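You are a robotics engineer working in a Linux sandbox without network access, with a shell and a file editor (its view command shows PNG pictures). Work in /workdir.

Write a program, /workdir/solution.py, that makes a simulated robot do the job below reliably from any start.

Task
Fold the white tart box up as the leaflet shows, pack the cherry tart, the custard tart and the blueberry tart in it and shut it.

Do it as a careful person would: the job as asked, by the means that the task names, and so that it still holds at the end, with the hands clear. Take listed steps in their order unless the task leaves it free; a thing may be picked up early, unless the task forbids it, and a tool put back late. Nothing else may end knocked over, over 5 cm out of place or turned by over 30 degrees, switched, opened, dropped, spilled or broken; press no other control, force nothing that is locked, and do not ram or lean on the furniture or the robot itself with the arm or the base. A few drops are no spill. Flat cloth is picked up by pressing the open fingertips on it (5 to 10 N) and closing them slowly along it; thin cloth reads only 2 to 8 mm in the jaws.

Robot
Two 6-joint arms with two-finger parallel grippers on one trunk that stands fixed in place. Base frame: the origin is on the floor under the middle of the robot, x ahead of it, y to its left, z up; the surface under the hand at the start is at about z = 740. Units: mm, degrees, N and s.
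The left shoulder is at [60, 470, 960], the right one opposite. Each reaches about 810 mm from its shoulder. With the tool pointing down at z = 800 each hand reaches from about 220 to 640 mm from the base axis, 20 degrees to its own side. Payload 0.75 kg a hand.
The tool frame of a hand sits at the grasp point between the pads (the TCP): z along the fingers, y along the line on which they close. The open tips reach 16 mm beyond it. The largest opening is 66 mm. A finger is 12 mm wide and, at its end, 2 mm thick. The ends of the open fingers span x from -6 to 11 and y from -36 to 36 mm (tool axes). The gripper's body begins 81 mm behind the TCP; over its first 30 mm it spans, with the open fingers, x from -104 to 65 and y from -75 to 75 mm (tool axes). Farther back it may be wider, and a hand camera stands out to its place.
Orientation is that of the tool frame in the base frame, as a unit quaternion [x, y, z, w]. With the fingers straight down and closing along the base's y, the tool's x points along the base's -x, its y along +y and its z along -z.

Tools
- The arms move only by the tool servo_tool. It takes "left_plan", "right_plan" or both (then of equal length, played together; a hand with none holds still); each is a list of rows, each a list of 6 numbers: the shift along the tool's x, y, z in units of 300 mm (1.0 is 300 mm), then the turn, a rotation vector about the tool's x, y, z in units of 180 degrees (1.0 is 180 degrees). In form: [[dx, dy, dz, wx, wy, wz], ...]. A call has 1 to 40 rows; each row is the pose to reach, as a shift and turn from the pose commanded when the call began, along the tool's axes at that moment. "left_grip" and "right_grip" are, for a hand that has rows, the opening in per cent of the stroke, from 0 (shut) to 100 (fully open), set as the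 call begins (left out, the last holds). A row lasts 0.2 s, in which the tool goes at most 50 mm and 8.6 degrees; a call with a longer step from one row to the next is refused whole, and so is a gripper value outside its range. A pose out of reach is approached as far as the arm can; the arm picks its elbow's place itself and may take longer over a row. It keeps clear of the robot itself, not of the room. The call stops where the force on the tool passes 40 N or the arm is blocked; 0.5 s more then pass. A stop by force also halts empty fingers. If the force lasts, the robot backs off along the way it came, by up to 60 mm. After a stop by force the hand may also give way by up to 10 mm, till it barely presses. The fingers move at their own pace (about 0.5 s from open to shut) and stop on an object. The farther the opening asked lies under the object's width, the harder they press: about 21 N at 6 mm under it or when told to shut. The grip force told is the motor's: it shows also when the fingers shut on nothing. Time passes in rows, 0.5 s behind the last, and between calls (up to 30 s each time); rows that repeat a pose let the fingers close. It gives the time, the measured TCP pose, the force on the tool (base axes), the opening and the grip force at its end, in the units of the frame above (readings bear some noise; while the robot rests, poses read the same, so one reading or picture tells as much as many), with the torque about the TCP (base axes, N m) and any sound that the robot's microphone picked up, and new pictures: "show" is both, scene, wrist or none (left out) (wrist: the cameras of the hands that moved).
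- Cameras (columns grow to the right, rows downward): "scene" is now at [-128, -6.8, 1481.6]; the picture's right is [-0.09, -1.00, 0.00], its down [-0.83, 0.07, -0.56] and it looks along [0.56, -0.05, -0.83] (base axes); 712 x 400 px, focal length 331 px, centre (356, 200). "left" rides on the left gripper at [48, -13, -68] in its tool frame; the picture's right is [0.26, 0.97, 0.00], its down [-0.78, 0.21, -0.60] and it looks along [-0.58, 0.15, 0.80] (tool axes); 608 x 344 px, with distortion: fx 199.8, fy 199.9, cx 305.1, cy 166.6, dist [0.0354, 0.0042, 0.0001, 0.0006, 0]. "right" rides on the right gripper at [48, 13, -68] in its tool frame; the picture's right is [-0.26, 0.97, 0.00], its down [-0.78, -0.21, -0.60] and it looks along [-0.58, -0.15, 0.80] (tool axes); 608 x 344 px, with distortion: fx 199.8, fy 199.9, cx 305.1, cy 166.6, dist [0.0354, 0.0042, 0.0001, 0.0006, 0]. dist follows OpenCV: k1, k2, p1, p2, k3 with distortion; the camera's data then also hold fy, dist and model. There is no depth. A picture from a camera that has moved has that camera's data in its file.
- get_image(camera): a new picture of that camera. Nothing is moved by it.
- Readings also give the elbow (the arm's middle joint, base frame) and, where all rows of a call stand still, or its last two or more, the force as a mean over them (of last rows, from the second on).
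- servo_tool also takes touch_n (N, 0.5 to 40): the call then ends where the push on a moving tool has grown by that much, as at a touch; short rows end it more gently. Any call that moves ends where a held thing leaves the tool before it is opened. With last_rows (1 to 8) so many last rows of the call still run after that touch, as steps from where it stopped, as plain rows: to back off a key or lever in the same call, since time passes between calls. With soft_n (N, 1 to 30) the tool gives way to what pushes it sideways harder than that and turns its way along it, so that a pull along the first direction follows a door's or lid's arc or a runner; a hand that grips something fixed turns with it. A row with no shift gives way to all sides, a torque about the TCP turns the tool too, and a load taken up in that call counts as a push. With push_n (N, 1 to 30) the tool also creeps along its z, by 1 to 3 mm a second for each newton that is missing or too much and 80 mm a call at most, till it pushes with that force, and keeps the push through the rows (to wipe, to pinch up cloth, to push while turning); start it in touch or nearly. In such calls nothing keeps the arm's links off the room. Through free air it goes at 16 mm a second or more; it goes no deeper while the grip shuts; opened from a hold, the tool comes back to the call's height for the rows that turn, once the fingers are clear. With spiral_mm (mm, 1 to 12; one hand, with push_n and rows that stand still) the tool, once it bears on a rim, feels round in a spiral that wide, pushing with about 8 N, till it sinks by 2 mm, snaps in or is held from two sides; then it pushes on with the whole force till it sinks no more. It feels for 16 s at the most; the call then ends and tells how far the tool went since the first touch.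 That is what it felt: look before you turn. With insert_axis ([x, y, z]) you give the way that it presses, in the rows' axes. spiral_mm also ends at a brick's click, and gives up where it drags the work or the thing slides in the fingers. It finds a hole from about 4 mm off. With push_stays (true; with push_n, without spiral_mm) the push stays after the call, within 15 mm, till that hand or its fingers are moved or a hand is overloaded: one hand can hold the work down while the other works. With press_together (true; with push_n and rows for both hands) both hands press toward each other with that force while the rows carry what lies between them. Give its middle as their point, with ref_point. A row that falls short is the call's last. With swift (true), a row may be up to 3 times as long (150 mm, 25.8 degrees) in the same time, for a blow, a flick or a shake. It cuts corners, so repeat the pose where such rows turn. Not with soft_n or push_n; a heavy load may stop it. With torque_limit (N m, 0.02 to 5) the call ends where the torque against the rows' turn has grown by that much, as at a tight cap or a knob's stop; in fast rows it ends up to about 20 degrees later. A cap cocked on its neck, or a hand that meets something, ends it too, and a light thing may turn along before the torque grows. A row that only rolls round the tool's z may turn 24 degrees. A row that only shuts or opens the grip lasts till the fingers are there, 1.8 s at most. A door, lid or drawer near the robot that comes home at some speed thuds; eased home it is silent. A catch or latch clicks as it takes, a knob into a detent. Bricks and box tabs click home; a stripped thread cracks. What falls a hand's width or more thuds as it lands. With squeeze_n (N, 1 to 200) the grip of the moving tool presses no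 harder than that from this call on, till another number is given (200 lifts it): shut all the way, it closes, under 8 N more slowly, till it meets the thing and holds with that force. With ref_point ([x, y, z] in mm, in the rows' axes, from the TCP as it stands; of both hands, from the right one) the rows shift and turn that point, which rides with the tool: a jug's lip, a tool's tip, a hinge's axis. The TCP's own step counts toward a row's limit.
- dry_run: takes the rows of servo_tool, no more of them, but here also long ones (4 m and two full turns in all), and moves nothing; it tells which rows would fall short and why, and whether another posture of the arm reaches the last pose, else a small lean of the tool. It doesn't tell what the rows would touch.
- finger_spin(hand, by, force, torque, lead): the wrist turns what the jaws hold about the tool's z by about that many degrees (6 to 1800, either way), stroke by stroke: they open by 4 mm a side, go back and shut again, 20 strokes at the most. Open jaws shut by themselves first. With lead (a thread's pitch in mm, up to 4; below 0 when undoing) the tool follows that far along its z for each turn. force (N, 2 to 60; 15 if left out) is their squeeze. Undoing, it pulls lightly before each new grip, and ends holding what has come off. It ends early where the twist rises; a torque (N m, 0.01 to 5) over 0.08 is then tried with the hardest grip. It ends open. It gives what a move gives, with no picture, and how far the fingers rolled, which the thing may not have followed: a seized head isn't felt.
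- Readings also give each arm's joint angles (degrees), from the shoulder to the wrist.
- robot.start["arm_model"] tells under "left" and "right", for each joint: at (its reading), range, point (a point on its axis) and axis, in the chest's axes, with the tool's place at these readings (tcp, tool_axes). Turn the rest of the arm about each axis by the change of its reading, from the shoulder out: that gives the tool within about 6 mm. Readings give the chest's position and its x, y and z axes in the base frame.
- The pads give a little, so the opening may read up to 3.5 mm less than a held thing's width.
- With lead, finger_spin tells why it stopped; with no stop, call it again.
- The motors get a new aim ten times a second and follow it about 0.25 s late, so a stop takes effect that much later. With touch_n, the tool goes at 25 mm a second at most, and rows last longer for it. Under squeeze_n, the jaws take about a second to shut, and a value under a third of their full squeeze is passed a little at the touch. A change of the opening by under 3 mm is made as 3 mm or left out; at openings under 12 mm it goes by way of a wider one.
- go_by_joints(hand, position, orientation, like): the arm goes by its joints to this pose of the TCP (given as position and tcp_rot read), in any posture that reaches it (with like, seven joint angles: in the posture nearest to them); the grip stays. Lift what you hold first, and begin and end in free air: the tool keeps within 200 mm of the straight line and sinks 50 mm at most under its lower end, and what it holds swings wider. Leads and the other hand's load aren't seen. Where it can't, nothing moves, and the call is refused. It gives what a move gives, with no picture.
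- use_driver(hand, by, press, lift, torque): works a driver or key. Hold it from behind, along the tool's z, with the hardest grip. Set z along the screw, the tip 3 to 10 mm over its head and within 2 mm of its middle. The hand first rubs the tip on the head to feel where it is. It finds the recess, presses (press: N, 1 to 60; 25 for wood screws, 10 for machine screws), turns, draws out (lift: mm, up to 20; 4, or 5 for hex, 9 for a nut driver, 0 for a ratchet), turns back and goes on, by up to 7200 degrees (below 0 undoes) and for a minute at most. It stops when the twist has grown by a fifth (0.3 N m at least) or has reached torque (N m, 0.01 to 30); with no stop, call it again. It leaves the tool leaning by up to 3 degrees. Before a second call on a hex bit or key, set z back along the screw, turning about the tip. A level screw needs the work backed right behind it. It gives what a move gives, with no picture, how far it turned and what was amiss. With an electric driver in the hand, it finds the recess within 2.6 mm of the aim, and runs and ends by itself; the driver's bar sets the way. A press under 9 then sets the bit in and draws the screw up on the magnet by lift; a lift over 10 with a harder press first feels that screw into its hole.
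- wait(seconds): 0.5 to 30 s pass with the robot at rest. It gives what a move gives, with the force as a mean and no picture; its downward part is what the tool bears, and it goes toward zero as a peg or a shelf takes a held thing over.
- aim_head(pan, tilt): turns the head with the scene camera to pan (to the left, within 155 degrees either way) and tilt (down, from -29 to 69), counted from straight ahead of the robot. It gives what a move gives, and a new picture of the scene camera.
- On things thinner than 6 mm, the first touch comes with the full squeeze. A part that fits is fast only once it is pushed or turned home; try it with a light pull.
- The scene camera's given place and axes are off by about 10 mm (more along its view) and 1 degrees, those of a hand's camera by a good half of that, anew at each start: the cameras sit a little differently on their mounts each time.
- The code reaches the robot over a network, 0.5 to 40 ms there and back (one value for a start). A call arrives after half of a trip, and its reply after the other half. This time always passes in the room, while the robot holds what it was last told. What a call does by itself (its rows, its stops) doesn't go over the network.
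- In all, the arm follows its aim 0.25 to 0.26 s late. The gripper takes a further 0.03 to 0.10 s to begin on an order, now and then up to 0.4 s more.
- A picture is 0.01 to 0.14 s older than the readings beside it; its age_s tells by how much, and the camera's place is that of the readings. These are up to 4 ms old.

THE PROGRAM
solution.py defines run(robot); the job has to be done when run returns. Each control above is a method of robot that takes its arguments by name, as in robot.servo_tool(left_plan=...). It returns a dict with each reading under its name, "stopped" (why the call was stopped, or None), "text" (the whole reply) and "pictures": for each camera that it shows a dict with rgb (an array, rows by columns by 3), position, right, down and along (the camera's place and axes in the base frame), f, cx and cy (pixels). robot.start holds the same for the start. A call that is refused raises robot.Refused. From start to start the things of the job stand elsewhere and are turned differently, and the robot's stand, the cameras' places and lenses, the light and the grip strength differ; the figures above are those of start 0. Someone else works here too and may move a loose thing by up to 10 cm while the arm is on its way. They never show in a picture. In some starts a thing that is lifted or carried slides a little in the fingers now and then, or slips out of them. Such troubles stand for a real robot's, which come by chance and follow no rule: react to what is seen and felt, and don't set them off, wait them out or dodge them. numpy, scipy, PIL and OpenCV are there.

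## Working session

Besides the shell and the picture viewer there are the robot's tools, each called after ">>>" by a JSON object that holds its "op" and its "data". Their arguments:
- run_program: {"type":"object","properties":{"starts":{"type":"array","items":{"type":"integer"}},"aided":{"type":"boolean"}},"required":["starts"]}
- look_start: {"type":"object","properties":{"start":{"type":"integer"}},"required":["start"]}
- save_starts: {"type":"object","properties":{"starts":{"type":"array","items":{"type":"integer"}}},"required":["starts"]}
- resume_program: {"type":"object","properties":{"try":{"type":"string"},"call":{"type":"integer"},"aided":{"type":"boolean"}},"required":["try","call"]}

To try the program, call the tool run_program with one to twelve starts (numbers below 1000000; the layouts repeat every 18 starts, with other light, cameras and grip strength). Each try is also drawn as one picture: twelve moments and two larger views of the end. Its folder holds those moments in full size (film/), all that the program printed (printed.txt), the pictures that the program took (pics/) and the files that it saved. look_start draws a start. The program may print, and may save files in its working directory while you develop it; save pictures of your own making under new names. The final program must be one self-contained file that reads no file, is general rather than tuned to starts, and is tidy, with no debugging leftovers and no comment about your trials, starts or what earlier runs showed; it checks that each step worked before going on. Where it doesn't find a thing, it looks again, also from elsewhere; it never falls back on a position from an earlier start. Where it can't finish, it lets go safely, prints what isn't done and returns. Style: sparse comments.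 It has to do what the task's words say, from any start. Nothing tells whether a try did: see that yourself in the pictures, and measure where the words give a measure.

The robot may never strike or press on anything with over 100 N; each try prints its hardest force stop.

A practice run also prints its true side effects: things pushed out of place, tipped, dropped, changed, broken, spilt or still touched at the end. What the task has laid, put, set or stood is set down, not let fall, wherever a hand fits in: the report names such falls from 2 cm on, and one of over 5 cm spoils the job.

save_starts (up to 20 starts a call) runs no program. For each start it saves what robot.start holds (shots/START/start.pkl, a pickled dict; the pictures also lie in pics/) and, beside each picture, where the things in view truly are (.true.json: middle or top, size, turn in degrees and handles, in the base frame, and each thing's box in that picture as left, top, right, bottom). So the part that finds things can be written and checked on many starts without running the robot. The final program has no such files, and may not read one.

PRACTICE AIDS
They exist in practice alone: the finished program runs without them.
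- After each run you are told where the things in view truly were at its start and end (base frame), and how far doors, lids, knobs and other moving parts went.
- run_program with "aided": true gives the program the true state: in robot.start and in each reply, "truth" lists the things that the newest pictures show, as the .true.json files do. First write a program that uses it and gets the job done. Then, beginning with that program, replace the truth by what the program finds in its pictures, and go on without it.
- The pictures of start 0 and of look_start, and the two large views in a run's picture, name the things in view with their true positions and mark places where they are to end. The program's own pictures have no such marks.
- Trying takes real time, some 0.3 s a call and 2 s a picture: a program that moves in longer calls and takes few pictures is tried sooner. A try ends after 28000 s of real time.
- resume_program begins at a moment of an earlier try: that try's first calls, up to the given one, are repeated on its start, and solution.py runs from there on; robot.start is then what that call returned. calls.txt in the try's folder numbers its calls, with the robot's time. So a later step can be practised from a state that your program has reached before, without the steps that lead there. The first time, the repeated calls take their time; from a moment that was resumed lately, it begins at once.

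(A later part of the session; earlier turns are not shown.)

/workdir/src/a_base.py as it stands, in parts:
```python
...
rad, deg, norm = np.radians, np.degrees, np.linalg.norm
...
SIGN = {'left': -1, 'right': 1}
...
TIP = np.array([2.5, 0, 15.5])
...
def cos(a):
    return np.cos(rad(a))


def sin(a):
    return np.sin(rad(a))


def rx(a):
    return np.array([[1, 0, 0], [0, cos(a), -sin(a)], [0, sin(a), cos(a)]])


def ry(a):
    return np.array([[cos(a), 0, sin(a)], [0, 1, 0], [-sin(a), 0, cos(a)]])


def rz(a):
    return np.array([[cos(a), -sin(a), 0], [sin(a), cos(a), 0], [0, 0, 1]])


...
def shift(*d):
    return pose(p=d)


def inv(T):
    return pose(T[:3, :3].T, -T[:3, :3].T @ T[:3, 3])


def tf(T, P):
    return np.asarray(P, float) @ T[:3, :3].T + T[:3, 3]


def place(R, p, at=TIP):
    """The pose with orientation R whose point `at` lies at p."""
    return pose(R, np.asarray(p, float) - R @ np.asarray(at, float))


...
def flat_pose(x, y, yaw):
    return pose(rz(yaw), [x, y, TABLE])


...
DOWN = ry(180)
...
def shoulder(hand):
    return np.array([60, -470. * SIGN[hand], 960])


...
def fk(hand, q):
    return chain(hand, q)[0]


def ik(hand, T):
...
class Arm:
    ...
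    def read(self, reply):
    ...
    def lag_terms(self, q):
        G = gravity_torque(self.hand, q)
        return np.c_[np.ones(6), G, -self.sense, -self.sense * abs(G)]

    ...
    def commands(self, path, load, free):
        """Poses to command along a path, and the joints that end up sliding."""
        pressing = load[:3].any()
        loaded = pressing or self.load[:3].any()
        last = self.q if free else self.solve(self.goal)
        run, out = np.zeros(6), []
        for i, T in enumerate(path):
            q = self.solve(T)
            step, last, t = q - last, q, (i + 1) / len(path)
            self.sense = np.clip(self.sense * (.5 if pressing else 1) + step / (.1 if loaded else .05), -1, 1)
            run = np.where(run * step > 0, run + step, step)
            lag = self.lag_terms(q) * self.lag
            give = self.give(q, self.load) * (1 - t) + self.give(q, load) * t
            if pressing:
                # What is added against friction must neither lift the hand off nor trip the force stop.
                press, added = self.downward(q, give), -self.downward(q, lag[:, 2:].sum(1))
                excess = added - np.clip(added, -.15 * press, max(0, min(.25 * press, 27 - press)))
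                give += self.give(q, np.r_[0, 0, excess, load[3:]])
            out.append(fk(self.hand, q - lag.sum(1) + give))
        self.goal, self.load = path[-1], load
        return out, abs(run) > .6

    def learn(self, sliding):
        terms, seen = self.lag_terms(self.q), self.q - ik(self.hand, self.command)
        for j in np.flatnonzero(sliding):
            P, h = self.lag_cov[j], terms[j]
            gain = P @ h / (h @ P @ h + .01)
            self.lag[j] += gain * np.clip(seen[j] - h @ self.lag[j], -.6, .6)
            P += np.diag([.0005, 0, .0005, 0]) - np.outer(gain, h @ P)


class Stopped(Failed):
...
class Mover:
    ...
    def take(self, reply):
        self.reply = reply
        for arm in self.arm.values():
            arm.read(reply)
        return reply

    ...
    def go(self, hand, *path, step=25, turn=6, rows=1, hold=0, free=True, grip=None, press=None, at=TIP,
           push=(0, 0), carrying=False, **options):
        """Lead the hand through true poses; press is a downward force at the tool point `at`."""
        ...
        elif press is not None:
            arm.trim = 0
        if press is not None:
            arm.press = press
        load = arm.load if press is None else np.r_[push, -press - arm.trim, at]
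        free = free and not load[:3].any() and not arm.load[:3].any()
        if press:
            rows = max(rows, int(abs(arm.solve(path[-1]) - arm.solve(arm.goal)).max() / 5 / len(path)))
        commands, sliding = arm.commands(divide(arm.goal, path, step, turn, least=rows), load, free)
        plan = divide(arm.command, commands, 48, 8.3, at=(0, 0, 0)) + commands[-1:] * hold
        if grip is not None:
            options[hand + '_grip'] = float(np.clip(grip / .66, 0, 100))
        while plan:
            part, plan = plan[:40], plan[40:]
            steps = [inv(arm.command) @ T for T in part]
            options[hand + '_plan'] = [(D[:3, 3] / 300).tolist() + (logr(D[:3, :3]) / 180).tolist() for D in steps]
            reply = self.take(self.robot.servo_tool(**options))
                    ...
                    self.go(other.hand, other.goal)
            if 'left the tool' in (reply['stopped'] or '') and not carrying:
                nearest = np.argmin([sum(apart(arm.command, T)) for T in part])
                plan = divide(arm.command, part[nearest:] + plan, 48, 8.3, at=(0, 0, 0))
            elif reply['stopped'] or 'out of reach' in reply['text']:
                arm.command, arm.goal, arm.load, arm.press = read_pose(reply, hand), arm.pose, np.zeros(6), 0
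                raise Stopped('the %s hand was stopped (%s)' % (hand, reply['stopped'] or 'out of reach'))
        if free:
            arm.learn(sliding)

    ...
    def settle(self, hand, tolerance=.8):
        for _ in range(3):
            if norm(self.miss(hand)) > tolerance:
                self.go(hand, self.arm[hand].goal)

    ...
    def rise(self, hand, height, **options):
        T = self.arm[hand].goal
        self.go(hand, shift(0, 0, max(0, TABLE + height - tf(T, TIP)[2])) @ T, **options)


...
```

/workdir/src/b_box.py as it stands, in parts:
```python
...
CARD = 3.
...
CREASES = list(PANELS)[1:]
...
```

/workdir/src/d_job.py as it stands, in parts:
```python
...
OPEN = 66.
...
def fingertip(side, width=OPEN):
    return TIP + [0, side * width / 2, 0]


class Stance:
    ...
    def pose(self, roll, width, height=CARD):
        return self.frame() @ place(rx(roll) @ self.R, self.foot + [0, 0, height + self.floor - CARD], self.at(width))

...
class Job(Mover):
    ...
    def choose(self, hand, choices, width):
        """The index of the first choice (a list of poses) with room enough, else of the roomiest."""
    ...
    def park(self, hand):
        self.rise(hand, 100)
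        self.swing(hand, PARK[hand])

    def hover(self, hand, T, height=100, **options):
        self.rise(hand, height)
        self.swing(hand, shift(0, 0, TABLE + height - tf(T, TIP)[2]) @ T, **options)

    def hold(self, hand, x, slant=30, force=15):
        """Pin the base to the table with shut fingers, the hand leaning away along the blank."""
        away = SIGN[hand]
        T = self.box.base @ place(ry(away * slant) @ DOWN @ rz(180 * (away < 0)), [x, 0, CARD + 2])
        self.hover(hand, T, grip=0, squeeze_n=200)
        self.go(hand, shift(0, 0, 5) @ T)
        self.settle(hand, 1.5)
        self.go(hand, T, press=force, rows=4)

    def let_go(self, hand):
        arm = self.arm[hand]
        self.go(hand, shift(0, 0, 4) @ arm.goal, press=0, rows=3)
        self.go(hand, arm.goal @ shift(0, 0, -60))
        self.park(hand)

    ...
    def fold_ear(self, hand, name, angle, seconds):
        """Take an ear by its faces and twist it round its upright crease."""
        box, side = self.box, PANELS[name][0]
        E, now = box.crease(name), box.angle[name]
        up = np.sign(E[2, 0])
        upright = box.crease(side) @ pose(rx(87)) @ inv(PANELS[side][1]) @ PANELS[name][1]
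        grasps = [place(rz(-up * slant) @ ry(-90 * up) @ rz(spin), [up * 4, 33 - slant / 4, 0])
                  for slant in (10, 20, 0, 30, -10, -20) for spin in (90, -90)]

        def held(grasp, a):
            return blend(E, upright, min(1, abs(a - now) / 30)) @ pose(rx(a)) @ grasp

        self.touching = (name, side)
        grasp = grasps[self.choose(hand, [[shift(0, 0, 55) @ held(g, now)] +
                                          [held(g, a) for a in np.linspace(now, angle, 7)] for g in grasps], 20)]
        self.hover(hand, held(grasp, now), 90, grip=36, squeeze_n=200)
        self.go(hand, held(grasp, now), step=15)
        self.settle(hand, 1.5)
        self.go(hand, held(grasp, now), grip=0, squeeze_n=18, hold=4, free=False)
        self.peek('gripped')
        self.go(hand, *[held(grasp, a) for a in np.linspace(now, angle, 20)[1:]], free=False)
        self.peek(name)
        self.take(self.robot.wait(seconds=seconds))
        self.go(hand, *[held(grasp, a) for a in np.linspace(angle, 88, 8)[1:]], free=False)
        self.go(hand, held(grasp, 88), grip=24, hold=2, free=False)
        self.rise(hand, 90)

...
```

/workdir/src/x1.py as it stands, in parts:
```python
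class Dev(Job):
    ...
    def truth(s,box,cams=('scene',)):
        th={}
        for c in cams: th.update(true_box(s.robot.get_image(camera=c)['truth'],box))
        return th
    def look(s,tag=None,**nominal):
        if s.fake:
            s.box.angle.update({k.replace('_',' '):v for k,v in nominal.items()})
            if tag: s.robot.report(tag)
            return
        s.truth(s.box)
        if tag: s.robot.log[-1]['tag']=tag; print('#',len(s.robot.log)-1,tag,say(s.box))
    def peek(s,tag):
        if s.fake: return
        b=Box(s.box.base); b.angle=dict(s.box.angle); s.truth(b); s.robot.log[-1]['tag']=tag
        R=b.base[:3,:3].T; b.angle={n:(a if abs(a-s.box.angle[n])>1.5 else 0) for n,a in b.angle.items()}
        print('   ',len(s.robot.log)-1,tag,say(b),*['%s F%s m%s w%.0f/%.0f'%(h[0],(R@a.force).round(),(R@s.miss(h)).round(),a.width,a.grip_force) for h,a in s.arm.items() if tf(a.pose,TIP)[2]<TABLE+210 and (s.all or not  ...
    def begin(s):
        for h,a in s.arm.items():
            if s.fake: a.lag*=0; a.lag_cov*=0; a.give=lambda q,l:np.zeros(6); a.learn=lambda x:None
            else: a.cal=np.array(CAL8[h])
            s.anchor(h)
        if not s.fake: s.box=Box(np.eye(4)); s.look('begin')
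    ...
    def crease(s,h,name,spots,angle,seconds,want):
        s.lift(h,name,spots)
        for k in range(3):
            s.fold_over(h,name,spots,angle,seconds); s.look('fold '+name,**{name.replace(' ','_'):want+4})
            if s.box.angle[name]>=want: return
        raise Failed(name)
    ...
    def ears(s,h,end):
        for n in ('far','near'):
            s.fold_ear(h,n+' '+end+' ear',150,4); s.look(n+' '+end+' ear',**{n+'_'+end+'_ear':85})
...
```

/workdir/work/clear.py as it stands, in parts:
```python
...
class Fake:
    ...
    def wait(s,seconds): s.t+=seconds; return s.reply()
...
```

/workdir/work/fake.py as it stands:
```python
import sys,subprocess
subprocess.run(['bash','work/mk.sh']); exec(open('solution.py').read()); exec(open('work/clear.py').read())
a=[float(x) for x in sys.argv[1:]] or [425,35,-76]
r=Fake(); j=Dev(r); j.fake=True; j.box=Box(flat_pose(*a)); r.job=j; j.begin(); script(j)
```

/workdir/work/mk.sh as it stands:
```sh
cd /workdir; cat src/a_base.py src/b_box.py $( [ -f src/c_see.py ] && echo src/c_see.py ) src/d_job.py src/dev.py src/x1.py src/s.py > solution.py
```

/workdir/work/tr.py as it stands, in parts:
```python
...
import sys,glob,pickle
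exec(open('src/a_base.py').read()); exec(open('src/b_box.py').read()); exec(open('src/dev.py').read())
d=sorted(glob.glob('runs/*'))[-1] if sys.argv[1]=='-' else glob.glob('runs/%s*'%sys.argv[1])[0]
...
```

>>> {"op": "resume_program", "data": {"try": "049_start8", "call": 482, "aided": true}}

```text
start 8: the program ran to its end; ended at 732 s after 35 calls; force stops 0; side effects: none; picture: runs/050_start8/film.png
truly, at the start (base frame, mm): white tart box middle [397.0, 5.0, 741.0], turned -4.0 degrees; cherry tart middle [278.0, -252.0, 751.0], turned 103.0 degrees; white tart box inside top [397.0, 6.0, 743.0], turned -4.0 degrees; custard tart middle [487.0, -296.0, 751.0], turned 114.0 degrees; blueberry tart middle [589.0, -265.0, 751.0], turned 117.0 degrees; white tart box left side middle [286.0, 12.0, 741.0], turned to -0.0 degrees (shut 90.0, open 0.0); white tart box left back ear middle [294.0, 127.0, 741.0], turned to 0.0 degrees (shut 90.0, open 0.0); white tart box left front ear middle [279.0, -103.0, 741.0], turned to -0.0 degrees (shut 90.0, open 0.0); white tart box back wall middle [404.0, 120.0, 741.0], turned to -0.0 degrees (shut 90.0, open 0.0); white tart box inner wall middle [385.0, -170.0, 741.0], turned to -0.0 degrees (shut 90.0, open 0.0); white tart box front wall middle [389.0, -111.0, 741.0], turned to -0.0 degrees (shut 90.0, open 0.0); white tart box wall top middle [387.0, -141.0, 741.0], turned to -0.0 degrees (shut 90.0, open 0.0); white tart box left lid wing middle [312.0, 240.0, 741.0], turned to 0.0 degrees (shut 90.0, open 0.0); white tart box right side middle [507.0, -3.0, 741.0], turned to -0.0 degrees (shut 90.0, open 0.0); white tart box lid middle [411.0, 230.0, 741.0], turned to 0.0 degrees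 (shut 90.0, open 0.0); white tart box right back ear middle [514.0, 112.0, 741.0], turned to 0.0 degrees (shut 90.0, open 0.0)
truly, at the end (base frame, mm): white tart box middle [395.0, -23.0, 742.0], turned 14.0 degrees; cherry tart middle [278.0, -252.0, 751.0], turned 103.0 degrees; white tart box inside top [395.0, -21.0, 743.0], turned 14.0 degrees; custard tart middle [485.0, -289.0, 751.0], turned 114.0 degrees; blueberry tart middle [589.0, -265.0, 751.0], turned 117.0 degrees; white tart box wall top middle [416.0, -106.0, 795.0], turned to 81.4 degrees (shut 90.0, open 0.0); white tart box inner wall middle [416.0, -102.0, 769.0], turned to 97.7 degrees (shut 90.0, open 0.0); white tart box front wall middle [417.0, -109.0, 768.0], turned to 89.5 degrees (shut 90.0, open 0.0); white tart box right side middle [477.0, -2.0, 768.0], turned to 90.0 degrees (shut 90.0, open 0.0); white tart box right lid wing middle [415.0, 219.0, 762.0], turned to 94.6 degrees (shut 90.0, open 0.0); white tart box left side middle [314.0, -43.0, 768.0], turned to 90.0 degrees (shut 90.0, open 0.0); white tart box right back ear middle [467.0, 108.0, 768.0], turned to -37.2 degrees (shut 90.0, open 0.0); white tart box lid middle [340.0, 197.0, 741.0], turned to -0.0 degrees (shut 90.0, open 0.0); white tart box back wall middle [367.0, 90.0, 741.0], turned to -0.0 degrees (shut 90.0, open 0.0); white tart box left lid wing middle [263.0, 181.0, 762.0], turned to 93.3 degrees (shut 90.0, open 0.0); white tart box lid flap middle [317.0, 289.0, 760.0], turned to 59.3 degrees (shut 90.0, open 0.0)
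truly, parts that move: white tart box left side turns from 90 (shut) to 0 (open) degrees: -0 at the start, -0 to 90 on the way, 90 at the end; white tart box left back ear turns from 90 (shut) to 0 (open) degrees: 0 at the start, -34.3 to 0 on the way, -34.3 at the end; white tart box left front ear turns from 90 (shut) to 0 (open) degrees: -0 at the start, -0 to -0 on the way, -0 at the end; white tart box back wall turns from 90 (shut) to 0 (open) degrees: -0 at the start, -0 to 0.4 on the way, -0 at the end; white tart box inner wall turns from 90 (shut) to 0 (open) degrees: -0 at the start, -0 to 109.9 on the way, 97.7 at the end; white tart box front wall turns from 90 (shut) to 0 (open) degrees: -0 at the start, -0 to 90 on the way, 89.5 at the end; white tart box wall top turns from 90 (shut) to 0 (open) degrees: -0 at the start, -0 to 81.8 on the way, 81.4 at the end; white tart box left lid wing turns from 90 (shut) to 0 (open) degrees: 0 at the start, 0 to 93.3 on the way, 93.3 at the end
-2.  -0.1 -5.8] q-cmd [-0.11, 0.54, 0.69, 0.09, -0.1, 0.12] [-3.5  3.3 -0.4]
6s       [-1.4 -0.7 -5.4] q-cmd [-0.11, 0.74, 0.23, 0.09, 0.15, 0.14] [-3.   2.7 -0.3]
go       [-2.6  1.6 -2.9] q-cmd [0.01, 0.35, 0.1, 0.06, 0.19, 0.05] [1.1 0.1 1.3]
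1s       [-2.8  1.8 -4.3] q-cmd [0.0, 0.38, 0.32, 0.06, -0.06, 0.03] [ 0.5 -0.4  1.3]
6s       [-3.2  2.2 -5.8] q-cmd [0.03, 0.42, 0.55, -0.02, -0.25, 0.07] [ 0.2 -0.1  0.9]
go       [ 0.3  1.1 -0.1] q-cmd [-0.27, 1.9, -0.26, -0.05, 0.66, -0.05] [ 2.  -2.6 -0.5]
1s       [-0.4  1.8 -0.6] q-cmd [-0.29, 1.68, 0.24, -0.03, 0.23, -0.1] [ 2.4 -2.1 -1. ]
6s       [-0.6  1.7  0.2] q-cmd [-0.26, 1.49, 0.4, -0.02, 0.09, -0.08] [ 2.1 -1.8 -0.9]
go       [-0.4  0.5 -0. ] q-cmd [-0.13, 1.95, 0.56, -0.09, 0.21, 0.04] [ 0.5 -0.9 -1.7]
1s       [-0.2  0.3  0.6] q-cmd [-0.13, 1.96, 0.42, -0.09, 0.34, -0.06] [ 0.4 -0.3 -1.7]
6s       [ 0.1 -0.3  2.7] q-cmd [-0.11, 1.71, 0.4, -0.07, 0.28, -0.04] [ 0.6 -0.4 -1.5]
go       [ 0.3  1.4 -1. ] q-cmd [0.06, 0.47, 0.69, -0.16, 0.13, 0.02] [-4.1  2.5  0. ]
neutral  [ 1.   0.1 -0.5] q-cmd [-0.11, 1.59, -0.22, -0.0, 0.51, -0.04] [ 0.7 -0.2 -0.8]
1s       [ 1.   0.1 -0.3] q-cmd [-0.11, 1.59, -0.24, -0.0, 0.54, -0.04] [ 0.6 -0.6 -0.2]
6s       [0.9 0.3 0.1] q-cmd [-0.16, 1.43, -0.03, 0.09, 0.42, -0.11] [ 0.4 -0.4 -0.4]
go       [ 0.7 -0.3  0.1] q-cmd [-0.19, 0.52, -0.34, 0.0, 0.48, -0.09] [ 1.2 -0.2  0.8]
neutral  [-0.3 -0.1 -1.2] q-cmd [-0.01, 1.38, 0.3, 0.03, 0.1, -0.07] [-0.2  0.5 -0.9]
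1s       [-0.2 -0.2 -1. ] q-cmd [-0.05, 1.32, 0.38, 0.12, 0.01, -0.14] [-0.   0.1 -0.7]
6s       [ 0.2 -0.2 -0.3] q-cmd [-0.08, 1.34, 0.2, 0.11, 0.17, -0.04] [-0.1 -0.  -0.5]
go       [ 0.4 -0.3 -0.8] q-cmd [-0.16, 1.95, -0.18, -0.01, 0.18, 0.01] [ 2.3 -2.  -1.2]
neutral  [-0.1  0.1 -1.1] q-cmd [-0.01, 1.11, 0.49, -0.06, -0.2, 0.03] [-0.1 -0.6 -1.3]
1s       [-0.   0.1 -0.9] q-cmd [-0.02, 1.1, 0.45, -0.06, -0.16, 0.03] [ 0.2  0.1 -0.3]
6s       [ 0.2 -0.1 -0.5] q-cmd [0.05, 1.01, 0.52, -0.24, -0.31, 0.18] [ 0.   0.  -0.4]
go       [-0.3 -0.8 -0.4] q-cmd [0.08, 1.84, 0.84, -0.07, -0.29, 0.25] [ 0.8 -0.8 -0.8]
neutral  [-0.2 -0.3  0.1] q-cmd [0.05, 1.01, 0.38, -0.11, -0.04, 0.19] [ 0.8 -1.1  0. ]
1s       [-0.3 -0.3  0.1] q-cmd [0.06, 1.0, 0.4, -0.11, -0.05, 0.2] [ 1.1 -0.8  0.2]
6s       [-0.4 -0.4  0.1] q-cmd [0.08, 1.0, 0.4, -0.11, -0.05, 0.22] [ 1.  -0.7  0.1]
[[0.0, 0.0, 0.15, 0.0], [0.19, 0.12, 0.51, 0.04], [0.1, 0.05, 0.42, 0.02], [-0.09, 0.31, 0.06, 0.0], [0.13, -0.2, 0.23, 0.0], [0.18, 0.0, 0.03, 0.0]]
```

```bash
cd /workdir && python3 - <<'E'
s=open('src/a_base.py').read()
s=s.replace("""            self.sense = np.clip(self.sense * (.5 if pressing else 1) + step / (.1 if loaded else .05), -1, 1)
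""","""            self.sense = np.clip(self.sense * (.5 if pressing else .8) + step / (.1 if loaded else .07), -1, 1)
""")
s=s.replace("""        self.goal, self.load = path[-1], load
        return out, abs(run) > .6

    def learn(self, sliding):
        terms, seen = self.lag_terms(self.q), self.q - ik(self.hand, self.command)
        for j in np.flatnonzero(sliding):
""","""        self.goal, self.load = path[-1], load
        lesson = abs(run) > .6, self.lag_terms(q), q - lag.sum(1)
        if not pressing:
            # Left on, what is added against friction would make the joints creep past the goal.
            out += [out[-1], fk(self.hand, q - lag[:, :2].sum(1))]
            self.sense = np.zeros(6)
        return out, lesson

    def learn(self, sliding, terms, commanded):
        seen = self.q - commanded
        for j in np.flatnonzero(sliding):
""")
s=s.replace("commands, sliding = arm.commands(","commands, lesson = arm.commands(").replace("arm.learn(sliding)","arm.learn(*lesson)")
open('src/a_base.py','w').write(s)
s=open('src/x1.py').read()
s=s.replace("a.learn=lambda x:None","a.learn=lambda *x:None")
open('src/x1.py','w').write(s)

s=open('src/d_job.py').read()
a=s.index("    def hold(self"); b=s.index("    def let_go(")
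s=s[:a]+'''    def hold(self, hand, x, slant, z=CARD, width=0, force=15):
        """Pin the box to the table with the fingertips, the hand leaning away along the blank."""
        away = SIGN[hand]
        T = self.box.base @ place(ry(away * slant) @ DOWN @ rz(180 * (away < 0)), [x, 0, z + 2])
        self.hover(hand, T, grip=width, squeeze_n=200)
        self.go(hand, shift(0, 0, 5) @ T)
        self.settle(hand, 1.5)
        self.go(hand, T, press=force, rows=4)

'''+s[b:]
s=s.replace("[up * 4, 33 - slant / 4, 0])","[up * 11, 40 - slant / 8, 0])").replace("pose(rx(87))","pose(rx(90))")
s+='''
    def lift_lid(self, angle):
        """Take a wing by its faces and swing the lid up about the back wall's crease."""
        hand, box = 'left', self.box
        hinge, now = box.crease('back'), box.angle['back']
        self.touching = ('far wing', 'near wing', 'lid', 'back')

        def held(side, spin, lean, slip, a):
            turn = lambda a: hinge @ pose(rx(a)) @ inv(hinge) @ box.base
            p = tf(turn(a), [-204, 78 * side, 26])
            return place(turn(a - slip * a / angle)[:3, :3] @ ry(-lean) @ DOWN @ rz(spin), p)

        options = [(side, 180, lean, slip) for lean, slip in ((35, 0), (35, 12), (25, 20)) for side in (1, -1)]
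        way = options[self.choose(hand, [[held(*o, a) for a in np.linspace(now, angle, 4)] for o in options], 30)]
        self.hover(hand, held(*way, now), 90, grip=30, squeeze_n=200)
        self.go(hand, held(*way, now), step=15)
        self.settle(hand, 1.5)
        self.go(hand, held(*way, now), grip=0, squeeze_n=14, hold=3)
        self.peek('gripped')
        for part in np.linspace(now, angle, 13)[1:].reshape(3, -1):
            self.go(hand, *[held(*way, a) for a in part], free=False)
            self.peek('up')
        self.take(self.robot.wait(seconds=3))
        self.go(hand, *[held(*way, a) for a in np.linspace(angle, 27, 6)[1:]], free=False)
        self.go(hand, held(*way, 27), grip=26, hold=2, free=False)
        self.go(hand, self.arm[hand].goal @ shift(0, 0, -50))
        self.rise(hand, 150)
'''
open('src/d_job.py','w').write(s)
E
cat > src/s.py <<'E'
def script(s):
    if s.fake: s.box.base=flat_pose(396,-23,-76); s.box.angle.update({'near side':90,'far side':90,'near wing':93,'far wing':95,'flap':60,'inner':98,'top':81,'front':90,'near front ear':90,'far front ear':90,'near back ear':-35,'far back ear':-35})
    s.rise('left',100); s.park('left')
    s.touching=('front','top','inner','near front ear','far front ear')
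    s.hold('right',86,30,55,50); s.look('held')
    s.ears('left','back')
    s.park('left'); s.let_go('right'); s.touching=(); s.hold('right',30,15); s.look('held')
    s.lift_lid(55); s.look('lid',back=24)
E
python3 work/fake.py
```

```text
held                   t= 11 
far back ear           t= 41 
near back ear          t= 68 
held                   t= 92 box 0 r finger-1/top
lid                    t=116 
```

```bash
cd /workdir && sed -i "s/    s.rise('left',100); s.park('left')/    else: s.go('right',s.arm['right'].goal,grip=24,rows=2,hold=2,free=False)\n    s.rise('left',100); s.park('left')/" src/s.py && bash work/mk.sh
```

```text
(no output)
```

>>> {"op": "resume_program", "data": {"try": "049_start8", "call": 482, "aided": true}}

```text
start 8: the program ran to its end; ended at 787 s after 65 calls; force stops 0; side effects: tart box is still touched; picture: runs/051_start8/film.png
truly, at the start (base frame, mm): white tart box middle [397.0, 5.0, 741.0], turned -4.0 degrees; cherry tart middle [278.0, -252.0, 751.0], turned 103.0 degrees; white tart box inside top [397.0, 6.0, 743.0], turned -4.0 degrees; custard tart middle [487.0, -296.0, 751.0], turned 114.0 degrees; blueberry tart middle [589.0, -265.0, 751.0], turned 117.0 degrees; white tart box left side middle [286.0, 12.0, 741.0], turned to -0.0 degrees (shut 90.0, open 0.0); white tart box left back ear middle [294.0, 127.0, 741.0], turned to 0.0 degrees (shut 90.0, open 0.0); white tart box left front ear middle [279.0, -103.0, 741.0], turned to -0.0 degrees (shut 90.0, open 0.0); white tart box back wall middle [404.0, 120.0, 741.0], turned to -0.0 degrees (shut 90.0, open 0.0); white tart box inner wall middle [385.0, -170.0, 741.0], turned to -0.0 degrees (shut 90.0, open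 0.0); white tart box front wall middle [389.0, -111.0, 741.0], turned to -0.0 degrees (shut 90.0, open 0.0); white tart box wall top middle [387.0, -141.0, 741.0], turned to -0.0 degrees (shut 90.0, open 0.0); white tart box left lid wing middle [312.0, 240.0, 741.0], turned to 0.0 degrees (shut 90.0, open 0.0); white tart box right side middle [507.0, -3.0, 741.0], turned to -0.0 degrees (shut 90.0, open 0.0); white tart box lid middle [411.0, 230.0, 741.0], turned to 0.0 degrees (shut 90.0, open 0.0); white tart box right back ear middle [514.0, 112.0, 741.0], turned to 0.0 degrees (shut 90.0, open 0.0)
truly, at the end (base frame, mm): white tart box middle [395.0, -21.0, 741.0], turned 15.0 degrees; cherry tart middle [278.0, -252.0, 751.0], turned 103.0 degrees; white tart box inside top [395.0, -20.0, 743.0], turned 15.0 degrees; custard tart middle [485.0, -289.0, 751.0], turned 114.0 degrees; white tart box inner wall middle [416.0, -101.0, 769.0], turned to 97.7 degrees (shut 90.0, open 0.0); white tart box wall top middle [417.0, -104.0, 795.0], turned to 81.5 degrees (shut 90.0, open 0.0); white tart box right side middle [476.0, 0.0, 768.0], turned to 90.5 degrees (shut 90.0, open 0.0); white tart box left side middle [314.0, -43.0, 768.0], turned to 89.3 degrees (shut 90.0, open 0.0); white tart box right lid wing middle [416.0, 209.0, 803.0], turned to 90.0 degrees (shut 90.0, open 0.0); white tart box right back ear middle [425.0, 77.0, 768.0], turned to 87.2 degrees (shut 90.0, open 0.0); white tart box left back ear middle [319.0, 49.0, 768.0], turned to 86.4 degrees (shut 90.0, open 0.0); white tart box lid middle [338.0, 191.0, 782.0], turned to -1.2 degrees (shut 90.0, open 0.0); white tart box back wall middle [366.0, 89.0, 750.0], turned to 18.0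 degrees (shut 90.0, open 0.0); white tart box lid flap middle [316.0, 274.0, 828.0], turned to 59.3 degrees (shut 90.0, open 0.0); white tart box left lid wing middle [263.0, 168.0, 803.0], turned to 93.3 degrees (shut 90.0, open 0.0); leaflet middle [721.0, 162.0, 873.0], turned -88.0 degrees
truly, parts that move: white tart box left side turns from 90 (shut) to 0 (open) degrees: -0 at the start, -0 to 90 on the way, 89.3 at the end; white tart box left back ear turns from 90 (shut) to 0 (open) degrees: 0 at the start, -35.1 to 149 on the way, 86.4 at the end; white tart box left front ear turns from 90 (shut) to 0 (open) degrees: -0 at the start, -0 to -0 on the way, -0 at the end; white tart box back wall turns from 90 (shut) to 0 (open) degrees: -0 at the start, -0.2 to 54.3 on the way, 18 at the end; white tart box inner wall turns from 90 (shut) to 0 (open) degrees: -0 at the start, -0 to 99.3 on the way, 97.7 at the end; white tart box front wall turns from 90 (shut) to 0 (open) degrees: -0 at the start, -0 to 90.5 on the way, 89.5 at the end; white tart box wall top turns from 90 (shut) to 0 (open) degrees: -0 at the start, -0 to 81.8 on the way, 81.5 at the end; white tart box left lid wing turns from 90 (shut) to 0 (open) degrees: 0 at the start, 0 to 93.3 on the way, 93.3 at the end
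# 3 begin (395.8 -23.4 -75.8) fro=90 top=82 inn=99 ns=90 nw=93 nbe=-34 fs=90 fw=95 fbe=-37
# 13 held (395.4 -22.7 -75.9) fro=90 top=82 inn=98 fla=59 ns=90 nw=93 nbe=-34 fs=90 fw=95 fbe=-37
    18 gripped (395.6 -22.7 -75.9)  l F[2. 1. 1.] m[0. 1. 0.] w2/20
    20 far back ear (395.6 -22.5 -75.8) fbe=150 l F[-3. -2. -2.] m[-3.  2.  0.] w2/20
# 25 far back ear (396.0 -22.5 -75.8) fro=90 top=82 inn=98 fla=59 ns=90 nw=93 nbe=-34 fs=90 fw=95 fbe=87
    30 gripped (396.0 -22.5 -75.8)  l F[ 1.  0. -0.] m[-0. -0.  1.] w2/18
    32 near back ear (396.2 -22.3 -75.8) nbe=149 l F[ 1.  1. -2.] m[0. 2. 1.] w2/18
# 37 near back ear (396.2 -21.9 -75.7) fro=90 top=82 inn=98 fla=59 ns=89 nw=93 nbe=86 fs=90 fw=95 fbe=87
# 48 held (395.9 -21.9 -75.8) fro=90 top=82 inn=98 fla=59 ns=89 nw=93 nbe=86 fs=90 fw=95 fbe=87
    53 gripped (395.4 -22.0 -75.4) fw=91 l F[1. 1. 0.] m[-1.  2.  0.] w2/13
    55 up (394.8 -21.8 -74.9) bac=16 lid=2 fw=91 l F[ 2. -0. -4.] m[-3. -1. -2.] w2/14
    57 up (394.8 -21.2 -74.6) bac=34 lid=3 fw=90 l F[-2. -2. -4.] m[-3. -1. -2.] w2/14
    59 up (395.0 -21.2 -75.1) bac=54 fw=90 l F[-4. -3. -5.] m[-1.  0. -0.] w2/14
# 65 lid (395.0 -21.2 -75.1) fro=90 top=82 inn=98 bac=18 lid=-1 fla=59 ns=89 nw=93 nbe=86 fs=90 fw=90 fbe=87
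```

```bash
cd /workdir && cat >> src/d_job.py <<'E'

    def behind(self, x, z, tilt, width=OPEN):
        """The left hand from behind the box, its jaws one above the other and the upper fingertip at x, z."""
        return self.box.base @ place(ry(-tilt) @ DOWN @ rz(-90), [x, 0, z], fingertip(1, width))

    def under_lid(self, radius, angle, tilt, width=OPEN):
        """The same with the fingertip under the lid, which is in line with the back wall."""
        x, z = -89 - radius * cos(angle) - 3 * sin(angle), 1.5 + radius * sin(angle) - 3 * cos(angle)
        return self.behind(x, z, tilt, width)

    def raise_back(self):
        hand, under, now = 'left', self.under_lid, self.box.angle['back']
        self.touching = ('lid', 'flap', 'back')
        self.hover(hand, under(255, now - 5, 60, 0), 150, grip=0, squeeze_n=200)
        self.go(hand, under(255, now - 5, 60, 0))
        self.settle(hand, 2)
        self.go(hand, under(203, now - 5, 60, 0), under(203, 30, 60, 0), under(203, 45, 65, 0), step=12)
        self.peek('45')
        self.go(hand, under(195, 60, 70), grip=OPEN, step=12)
        self.peek('60')
        self.go(hand, under(100, 66, 70), step=12)
        self.peek('in')
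        self.go(hand, under(92, 80, 70), under(92, 95, 70), step=6)
        self.peek('up')
        self.take(self.robot.wait(seconds=4))
        self.go(hand, *[under(100, a, 72) for a in (80, 65, 55)], under(135, 42, 75), step=10)

    def put_tart(self, centre, spot):
        hand = 'right'
        toward = deg(np.arctan2(*(shoulder(hand)[:2] - centre)[::-1]))
        grasp = place(ry(16) @ DOWN, [0, 0, 5])
        T = flat_pose(*centre, toward) @ grasp
        self.touching = ()
        self.hover(hand, T, 70, grip=OPEN, squeeze_n=200)
        self.go(hand, shift(0, 0, 24) @ T)
        self.settle(hand)
        self.go(hand, T, step=8)
        self.go(hand, T, grip=0, squeeze_n=3, hold=7)
        print('grip', self.arm[hand].width, self.arm[hand].grip_force)
        goal = self.box.base @ shift(*spot, CARD) @ grasp
        self.hover(hand, goal, 90, carrying=True)
        self.go(hand, shift(0, 0, 26) @ goal, carrying=True)
        self.settle(hand)
        print('grip', self.arm[hand].width, self.arm[hand].grip_force)
        self.go(hand, goal, step=8, carrying=True)
        self.go(hand, goal, grip=self.arm[hand].width + 9, hold=2)
        self.rise(hand, 90)

    def on_lid(self, radius, elevation):
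        """The left hand astride the lid's crease: one fingertip on the lid, the other behind the back wall."""
        x = -89 + radius * cos(elevation) - 1.5 * sin(elevation)
        z = 54.5 + radius * sin(elevation) + 1.5 * cos(elevation)
        return self.behind(x, z, min(70, deg(np.arccos((x + 91) / OPEN))))

    def shut(self):
        def front(x, z, slant):
            return self.box.base @ place(ry(slant) @ DOWN, [x, 0, z], TIP + [4.5, 0, 0])

        under = self.under_lid
        self.touching = CREASES
        self.hover('right', front(104, 40, 45), grip=40, squeeze_n=200)
        self.go('right', front(104, 40, 45))
        self.go('right', front(91, 40, 45), step=5)
        self.go('left', under(135, 42, 75), under(100, 55, 72), under(92, 70, 70), under(92, 90, 70), step=8)
        self.peek('upright')
        for radius, elevation in ((38, 75), (40, 60), (44, 45), (48, 32), (50, 23)):
            self.go('left', self.on_lid(radius, elevation), step=3)
            self.peek('e%d' % elevation)
        self.go('right', front(112, 45, 45), front(112, 60, 33), step=10)
        self.peek('ready')
        for x in (95, 84, 74):
            self.go('right', front(x, 60, 33), step=4)
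            self.peek('x%d' % x)
        for elevation in (16, 10):
            self.go('left', self.on_lid(50, elevation), step=2)
            self.peek('e%d' % elevation)
        self.go('right', front(105, 62, 33), front(110, 120, 20), step=10)
        self.peek('away')
        self.go('left', self.on_lid(50, 3), step=2)
        self.peek('e3')
        self.go('right', front(55, 110, 20), front(55, 75, 20), step=10)
        self.go('right', front(55, 57, 20), press=8, rows=5, hold=3)
        self.peek('pressed')
        self.go('right', front(55, 64, 20), press=0, rows=2)
        self.rise('right', 130)
        self.go('left', self.arm['left'].goal @ shift(0, 0, -70), step=10)
E
cat > src/s.py <<'E'
def script(s):
    if s.fake: s.box.base=flat_pose(396,-23,-76); s.box.angle.update({'near side':90,'far side':90,'near wing':93,'far wing':95,'flap':60,'inner':98,'top':81,'front':90,'near front ear':90,'far front ear':90,'near back ear':87,'far back ear':87,'back':18}); s.hold('right',30,15)
    else: s.go('right',s.arm['right'].goal,press=15,rows=3)
    s.raise_back(); s.look('raised',back=48)
    s.let_go('right'); s.look('free')
    for n,spot in (('cherry',(-38,-26)),('custard',(36,-26)),('blueberry',(0,28))):
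        if s.fake: c={'cherry':(278,-252),'custard':(487,-296),'blueberry':(589,-265)}[n]
        else:
            if n=='cherry': th=s.truth(s.box)
            c=th[n+' tart']['centre'][:2]
        s.put_tart(np.array(c,float),spot); s.look(n)
    s.all=True
    s.shut(); s.look('shut')
E
python3 work/fake.py
```

```text
raised                 t= 33 box 5 r finger+1/inner
free                   t= 41 box 6 r finger+1/inner
grip 6 0
grip 6 0
cherry                 t= 64 joint -5 r J6 | J5 5 r | deck -15 r lump | jump -356 r
grip 6 0
grip 6 0
custard                t= 99 joint -5 r J6 | box 1 r finger+1/inner
grip 6 0
grip 6 0
blueberry              t=123 joint -5 r J6 | jump -357 r
shut                   t=167 hands 22 cam
```

```bash
cd /workdir && python3 - <<'E'
s=open('src/d_job.py').read()
a=s.index("        toward = deg(np.arctan2(*(shoulder(hand)[:2] - centre)"); b=s.index("        self.hover(hand, T, 70, grip=OPEN")
s=s[:a]+'''        self.touching = ()
        toward = deg(np.arctan2(*(shoulder(hand)[:2] - centre)[::-1]))
        grasps = [place(ry(slant) @ DOWN @ rz(spin), [0, 0, 5]) for slant in (8, 16, 0, 24) for spin in (180, 0)]
        target = self.box.base @ shift(*spot, CARD)
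        ways = [(flat_pose(*centre, toward + turn), g) for turn in (0, -50, 50) for g in grasps]
        start, grasp = ways[self.choose(hand, [[shift(0, 0, up) @ A @ g for A, up in
                                                ((S, 0), (S, 85), (target, 85), (target, 0))] for S, g in ways], 60)]
        T = start @ grasp
        print(ways.index([w for w in ways if w[0] is start][0]))
'''.replace("        print(ways.index([w for w in ways if w[0] is start][0]))\n","")+s[b:]
s=s.replace("goal = self.box.base @ shift(*spot, CARD) @ grasp","goal = target @ grasp")
open('src/d_job.py','w').write(s)
E
sed -i 's/(36,-26)/(32,-26)/' src/s.py; python3 work/fake.py; tail -1 runs/051_start8/calls.txt
```

```text
raised                 t= 33 box 5 r finger+1/inner
free                   t= 41 box 6 r finger+1/inner
grip 6 0
grip 6 0
cherry                 t= 63 deck 17 r rail
grip 6 0
grip 6 0
custard                t= 86 
grip 6 0
grip 6 0
blueberry              t=109 joint 7 r J2
shut                   t=159 hands 22 cam
547 786.6 s get_image
```

>>> {"op": "resume_program", "data": {"try": "051_start8", "call": 547, "aided": true}}

```text
start 8: the program ran to its end; ended at 936 s after 85 calls; force stops 1, the hardest at 40 N; side effects: tart box front is still touched; tart box flap is still touched; pz cherry was dropped, not set down; cherry tart was let fall 7 cm into its place; picture: runs/052_start8/film.png
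truly, at the start (base frame, mm): white tart box middle [397.0, 5.0, 741.0], turned -4.0 degrees; cherry tart middle [278.0, -252.0, 751.0], turned 103.0 degrees; white tart box inside top [397.0, 6.0, 743.0], turned -4.0 degrees; custard tart middle [487.0, -296.0, 751.0], turned 114.0 degrees; blueberry tart middle [589.0, -265.0, 751.0], turned 117.0 degrees; white tart box left side middle [286.0, 12.0, 741.0], turned to -0.0 degrees (shut 90.0, open 0.0); white tart box left back ear middle [294.0, 127.0, 741.0], turned to 0.0 degrees (shut 90.0, open 0.0); white tart box left front ear middle [279.0, -103.0, 741.0], turned to -0.0 degrees (shut 90.0, open 0.0); white tart box back wall middle [404.0, 120.0, 741.0], turned to -0.0 degrees (shut 90.0, open 0.0); white tart box inner wall middle [385.0, -170.0, 741.0], turned to -0.0 degrees (shut 90.0, open 0.0); white tart box front wall middle [389.0, -111.0, 741.0], turned to -0.0 degrees (shut 90.0, open 0.0); white tart box wall top middle [387.0, -141.0, 741.0], turned to -0.0 degrees (shut 90.0, open 0.0); white tart box left lid wing middle [312.0, 240.0, 741.0], turned to 0.0 degrees (shut 90.0, open 0.0); white tart box right side middle [507.0, -3.0, 741.0], turned to -0.0 degrees (shut 90.0, open 0.0); white tart box lid middle [411.0, 230.0, 741.0], turned to 0.0 degrees (shut 90.0, open 0.0); white tart box right back ear middle [514.0, 112.0, 741.0], turned to 0.0 degrees (shut 90.0, open 0.0)
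truly, at the end (base frame, mm): white tart box middle [454.0, -89.0, 741.0], turned 16.0 degrees; cherry tart middle [419.0, -65.0, 754.0], turned 164.0 degrees; white tart box inside top [453.0, -88.0, 743.0], turned 16.0 degrees; custard tart middle [439.0, -130.0, 754.0], turned -162.0 degrees; blueberry tart middle [480.0, -85.0, 754.0], turned -155.0 degrees; white tart box wall top middle [477.0, -171.0, 795.0], turned to 81.5 degrees (shut 90.0, open 0.0); white tart box front wall middle [478.0, -175.0, 768.0], turned to 90.4 degrees (shut 90.0, open 0.0); white tart box lid middle [411.0, 59.0, 847.0], turned to -52.2 degrees (shut 90.0, open 0.0); white tart box inner wall middle [476.0, -168.0, 769.0], turned to 97.6 degrees (shut 90.0, open 0.0); white tart box lid flap middle [398.0, 107.0, 914.0], turned to 99.3 degrees (shut 90.0, open 0.0); white tart box left lid wing middle [339.0, 28.0, 865.0], turned to 93.2 degrees (shut 90.0, open 0.0); white tart box right lid wing middle [491.0, 71.0, 865.0], turned to 90.0 degrees (shut 90.0, open 0.0); white tart box back wall middle [429.0, -4.0, 768.0], turned to 90.6 degrees (shut 90.0, open 0.0); white tart box left side middle [372.0, -112.0, 768.0], turned to 88.9 degrees (shut 90.0, open 0.0); white tart box left back ear middle [378.0, -24.0, 769.0], turned to 94.2 degrees (shut 90.0, open 0.0); white tart box right back ear middle [483.0, 6.0, 768.0], turned to 94.2 degrees (shut 90.0, open 0.0)
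truly, parts that move: white tart box left side turns from 90 (shut) to 0 (open) degrees: -0 at the start, -0 to 90 on the way, 88.9 at the end; white tart box left back ear turns from 90 (shut) to 0 (open) degrees: 0 at the start, -35.1 to 149 on the way, 94.2 at the end; white tart box left front ear turns from 90 (shut) to 0 (open) degrees: -0 at the start, -0 to -0 on the way, -0 at the end; white tart box back wall turns from 90 (shut) to 0 (open) degrees: -0 at the start, -0.2 to 91.4 on the way, 90.6 at the end; white tart box inner wall turns from 90 (shut) to 0 (open) degrees: -0 at the start, -0 to 99.3 on the way, 97.6 at the end; white tart box front wall turns from 90 (shut) to 0 (open) degrees: -0 at the start, -0 to 90.5 on the way, 90.4 at the end; white tart box wall top turns from 90 (shut) to 0 (open) degrees: -0 at the start, -0 to 81.8 on the way, 81.5 at the end; white tart box left lid wing turns from 90 (shut) to 0 (open) degrees: 0 at the start, 0 to 93.3 on the way, 93.2 at the end
# 3 begin (395.0 -21.2 -75.1) fro=90 top=82 inn=98 bac=18 lid=-1 fla=59 ns=89 nw=93 nbe=86 fs=90 fw=90 fbe=87
    10 45 (395.0 -21.2 -75.1) bac=41 lid=5 l F[-0.  1. -1.] m[-0. -1. -2.] w0/24
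    12 60 (395.0 -21.2 -75.1) bac=55 lid=10 fla=63 l F[-1.  1. -0.] m[-1. -0. -2.] w66/0
    14 in (395.0 -22.0 -74.9) bac=70 lid=-12 fla=146 nbe=88 l F[-6. -0.  6.] m[-3.  7.  4.] w66/1
    16 up (412.0 -38.8 -74.4) bac=91 lid=-32 fla=146 nbe=116 l F[-22.  -1.  14.] m[-10.  19.   5.] w66/2
# 19 raised (411.3 -38.6 -73.8) fro=90 top=82 inn=98 bac=18 lid=-13 fla=87 ns=89 nw=93 nbe=86 fs=90 fw=90 fbe=87
# 24 free (410.3 -37.9 -74.1) fro=90 top=82 inn=98 bac=45 lid=-13 fla=87 ns=89 nw=93 nbe=86 fs=90 fw=90 fbe=87
grip 43.2 13.6
grip 42.3 3.3
# 41 cherry (410.6 -38.0 -74.1) fro=90 top=82 inn=98 bac=45 lid=-13 fla=87 ns=89 nw=93 nbe=86 fs=90 fw=90 fbe=87
grip 44.4 2.3
grip 44.4 2.7
# 59 custard (410.6 -38.2 -74.0) fro=90 top=82 inn=98 bac=45 lid=-13 fla=87 ns=89 nw=93 nbe=86 fs=90 fw=90 fbe=87
grip 44.1 2.2
grip 44.1 2.5
# 76 blueberry (410.6 -38.2 -74.0) fro=90 top=82 inn=98 bac=45 lid=-13 fla=87 ns=89 nw=93 nbe=86 fs=90 fw=90 fbe=87
    82 upright (442.6 -76.2 -74.0) bac=91 lid=-52 fla=98 nbe=111 l F[-21.  -2.  14.] m[-9. 19.  5.] w66/1 r F[16. -1.  0.] m[48. 18. -2.] w40/0
    84 e75 (450.4 -85.4 -74.2) bac=91 lid=-52 fla=98 nbe=115 l F[-21.  -1.  15.] m[-9. 25.  7.] w66/1 r F[19.  0.  0.] m[59. 23. -4.] w40/0
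  NOTE 85 stopped in row 3 (left hand): the force on the tool passed its limit at 40 N 
FAILED the left hand was stopped (stopped in row 3 (left hand): the force on the tool passed its limit at 40 N (the readings are from after the stop); the commanded pose is now the measured one)
```

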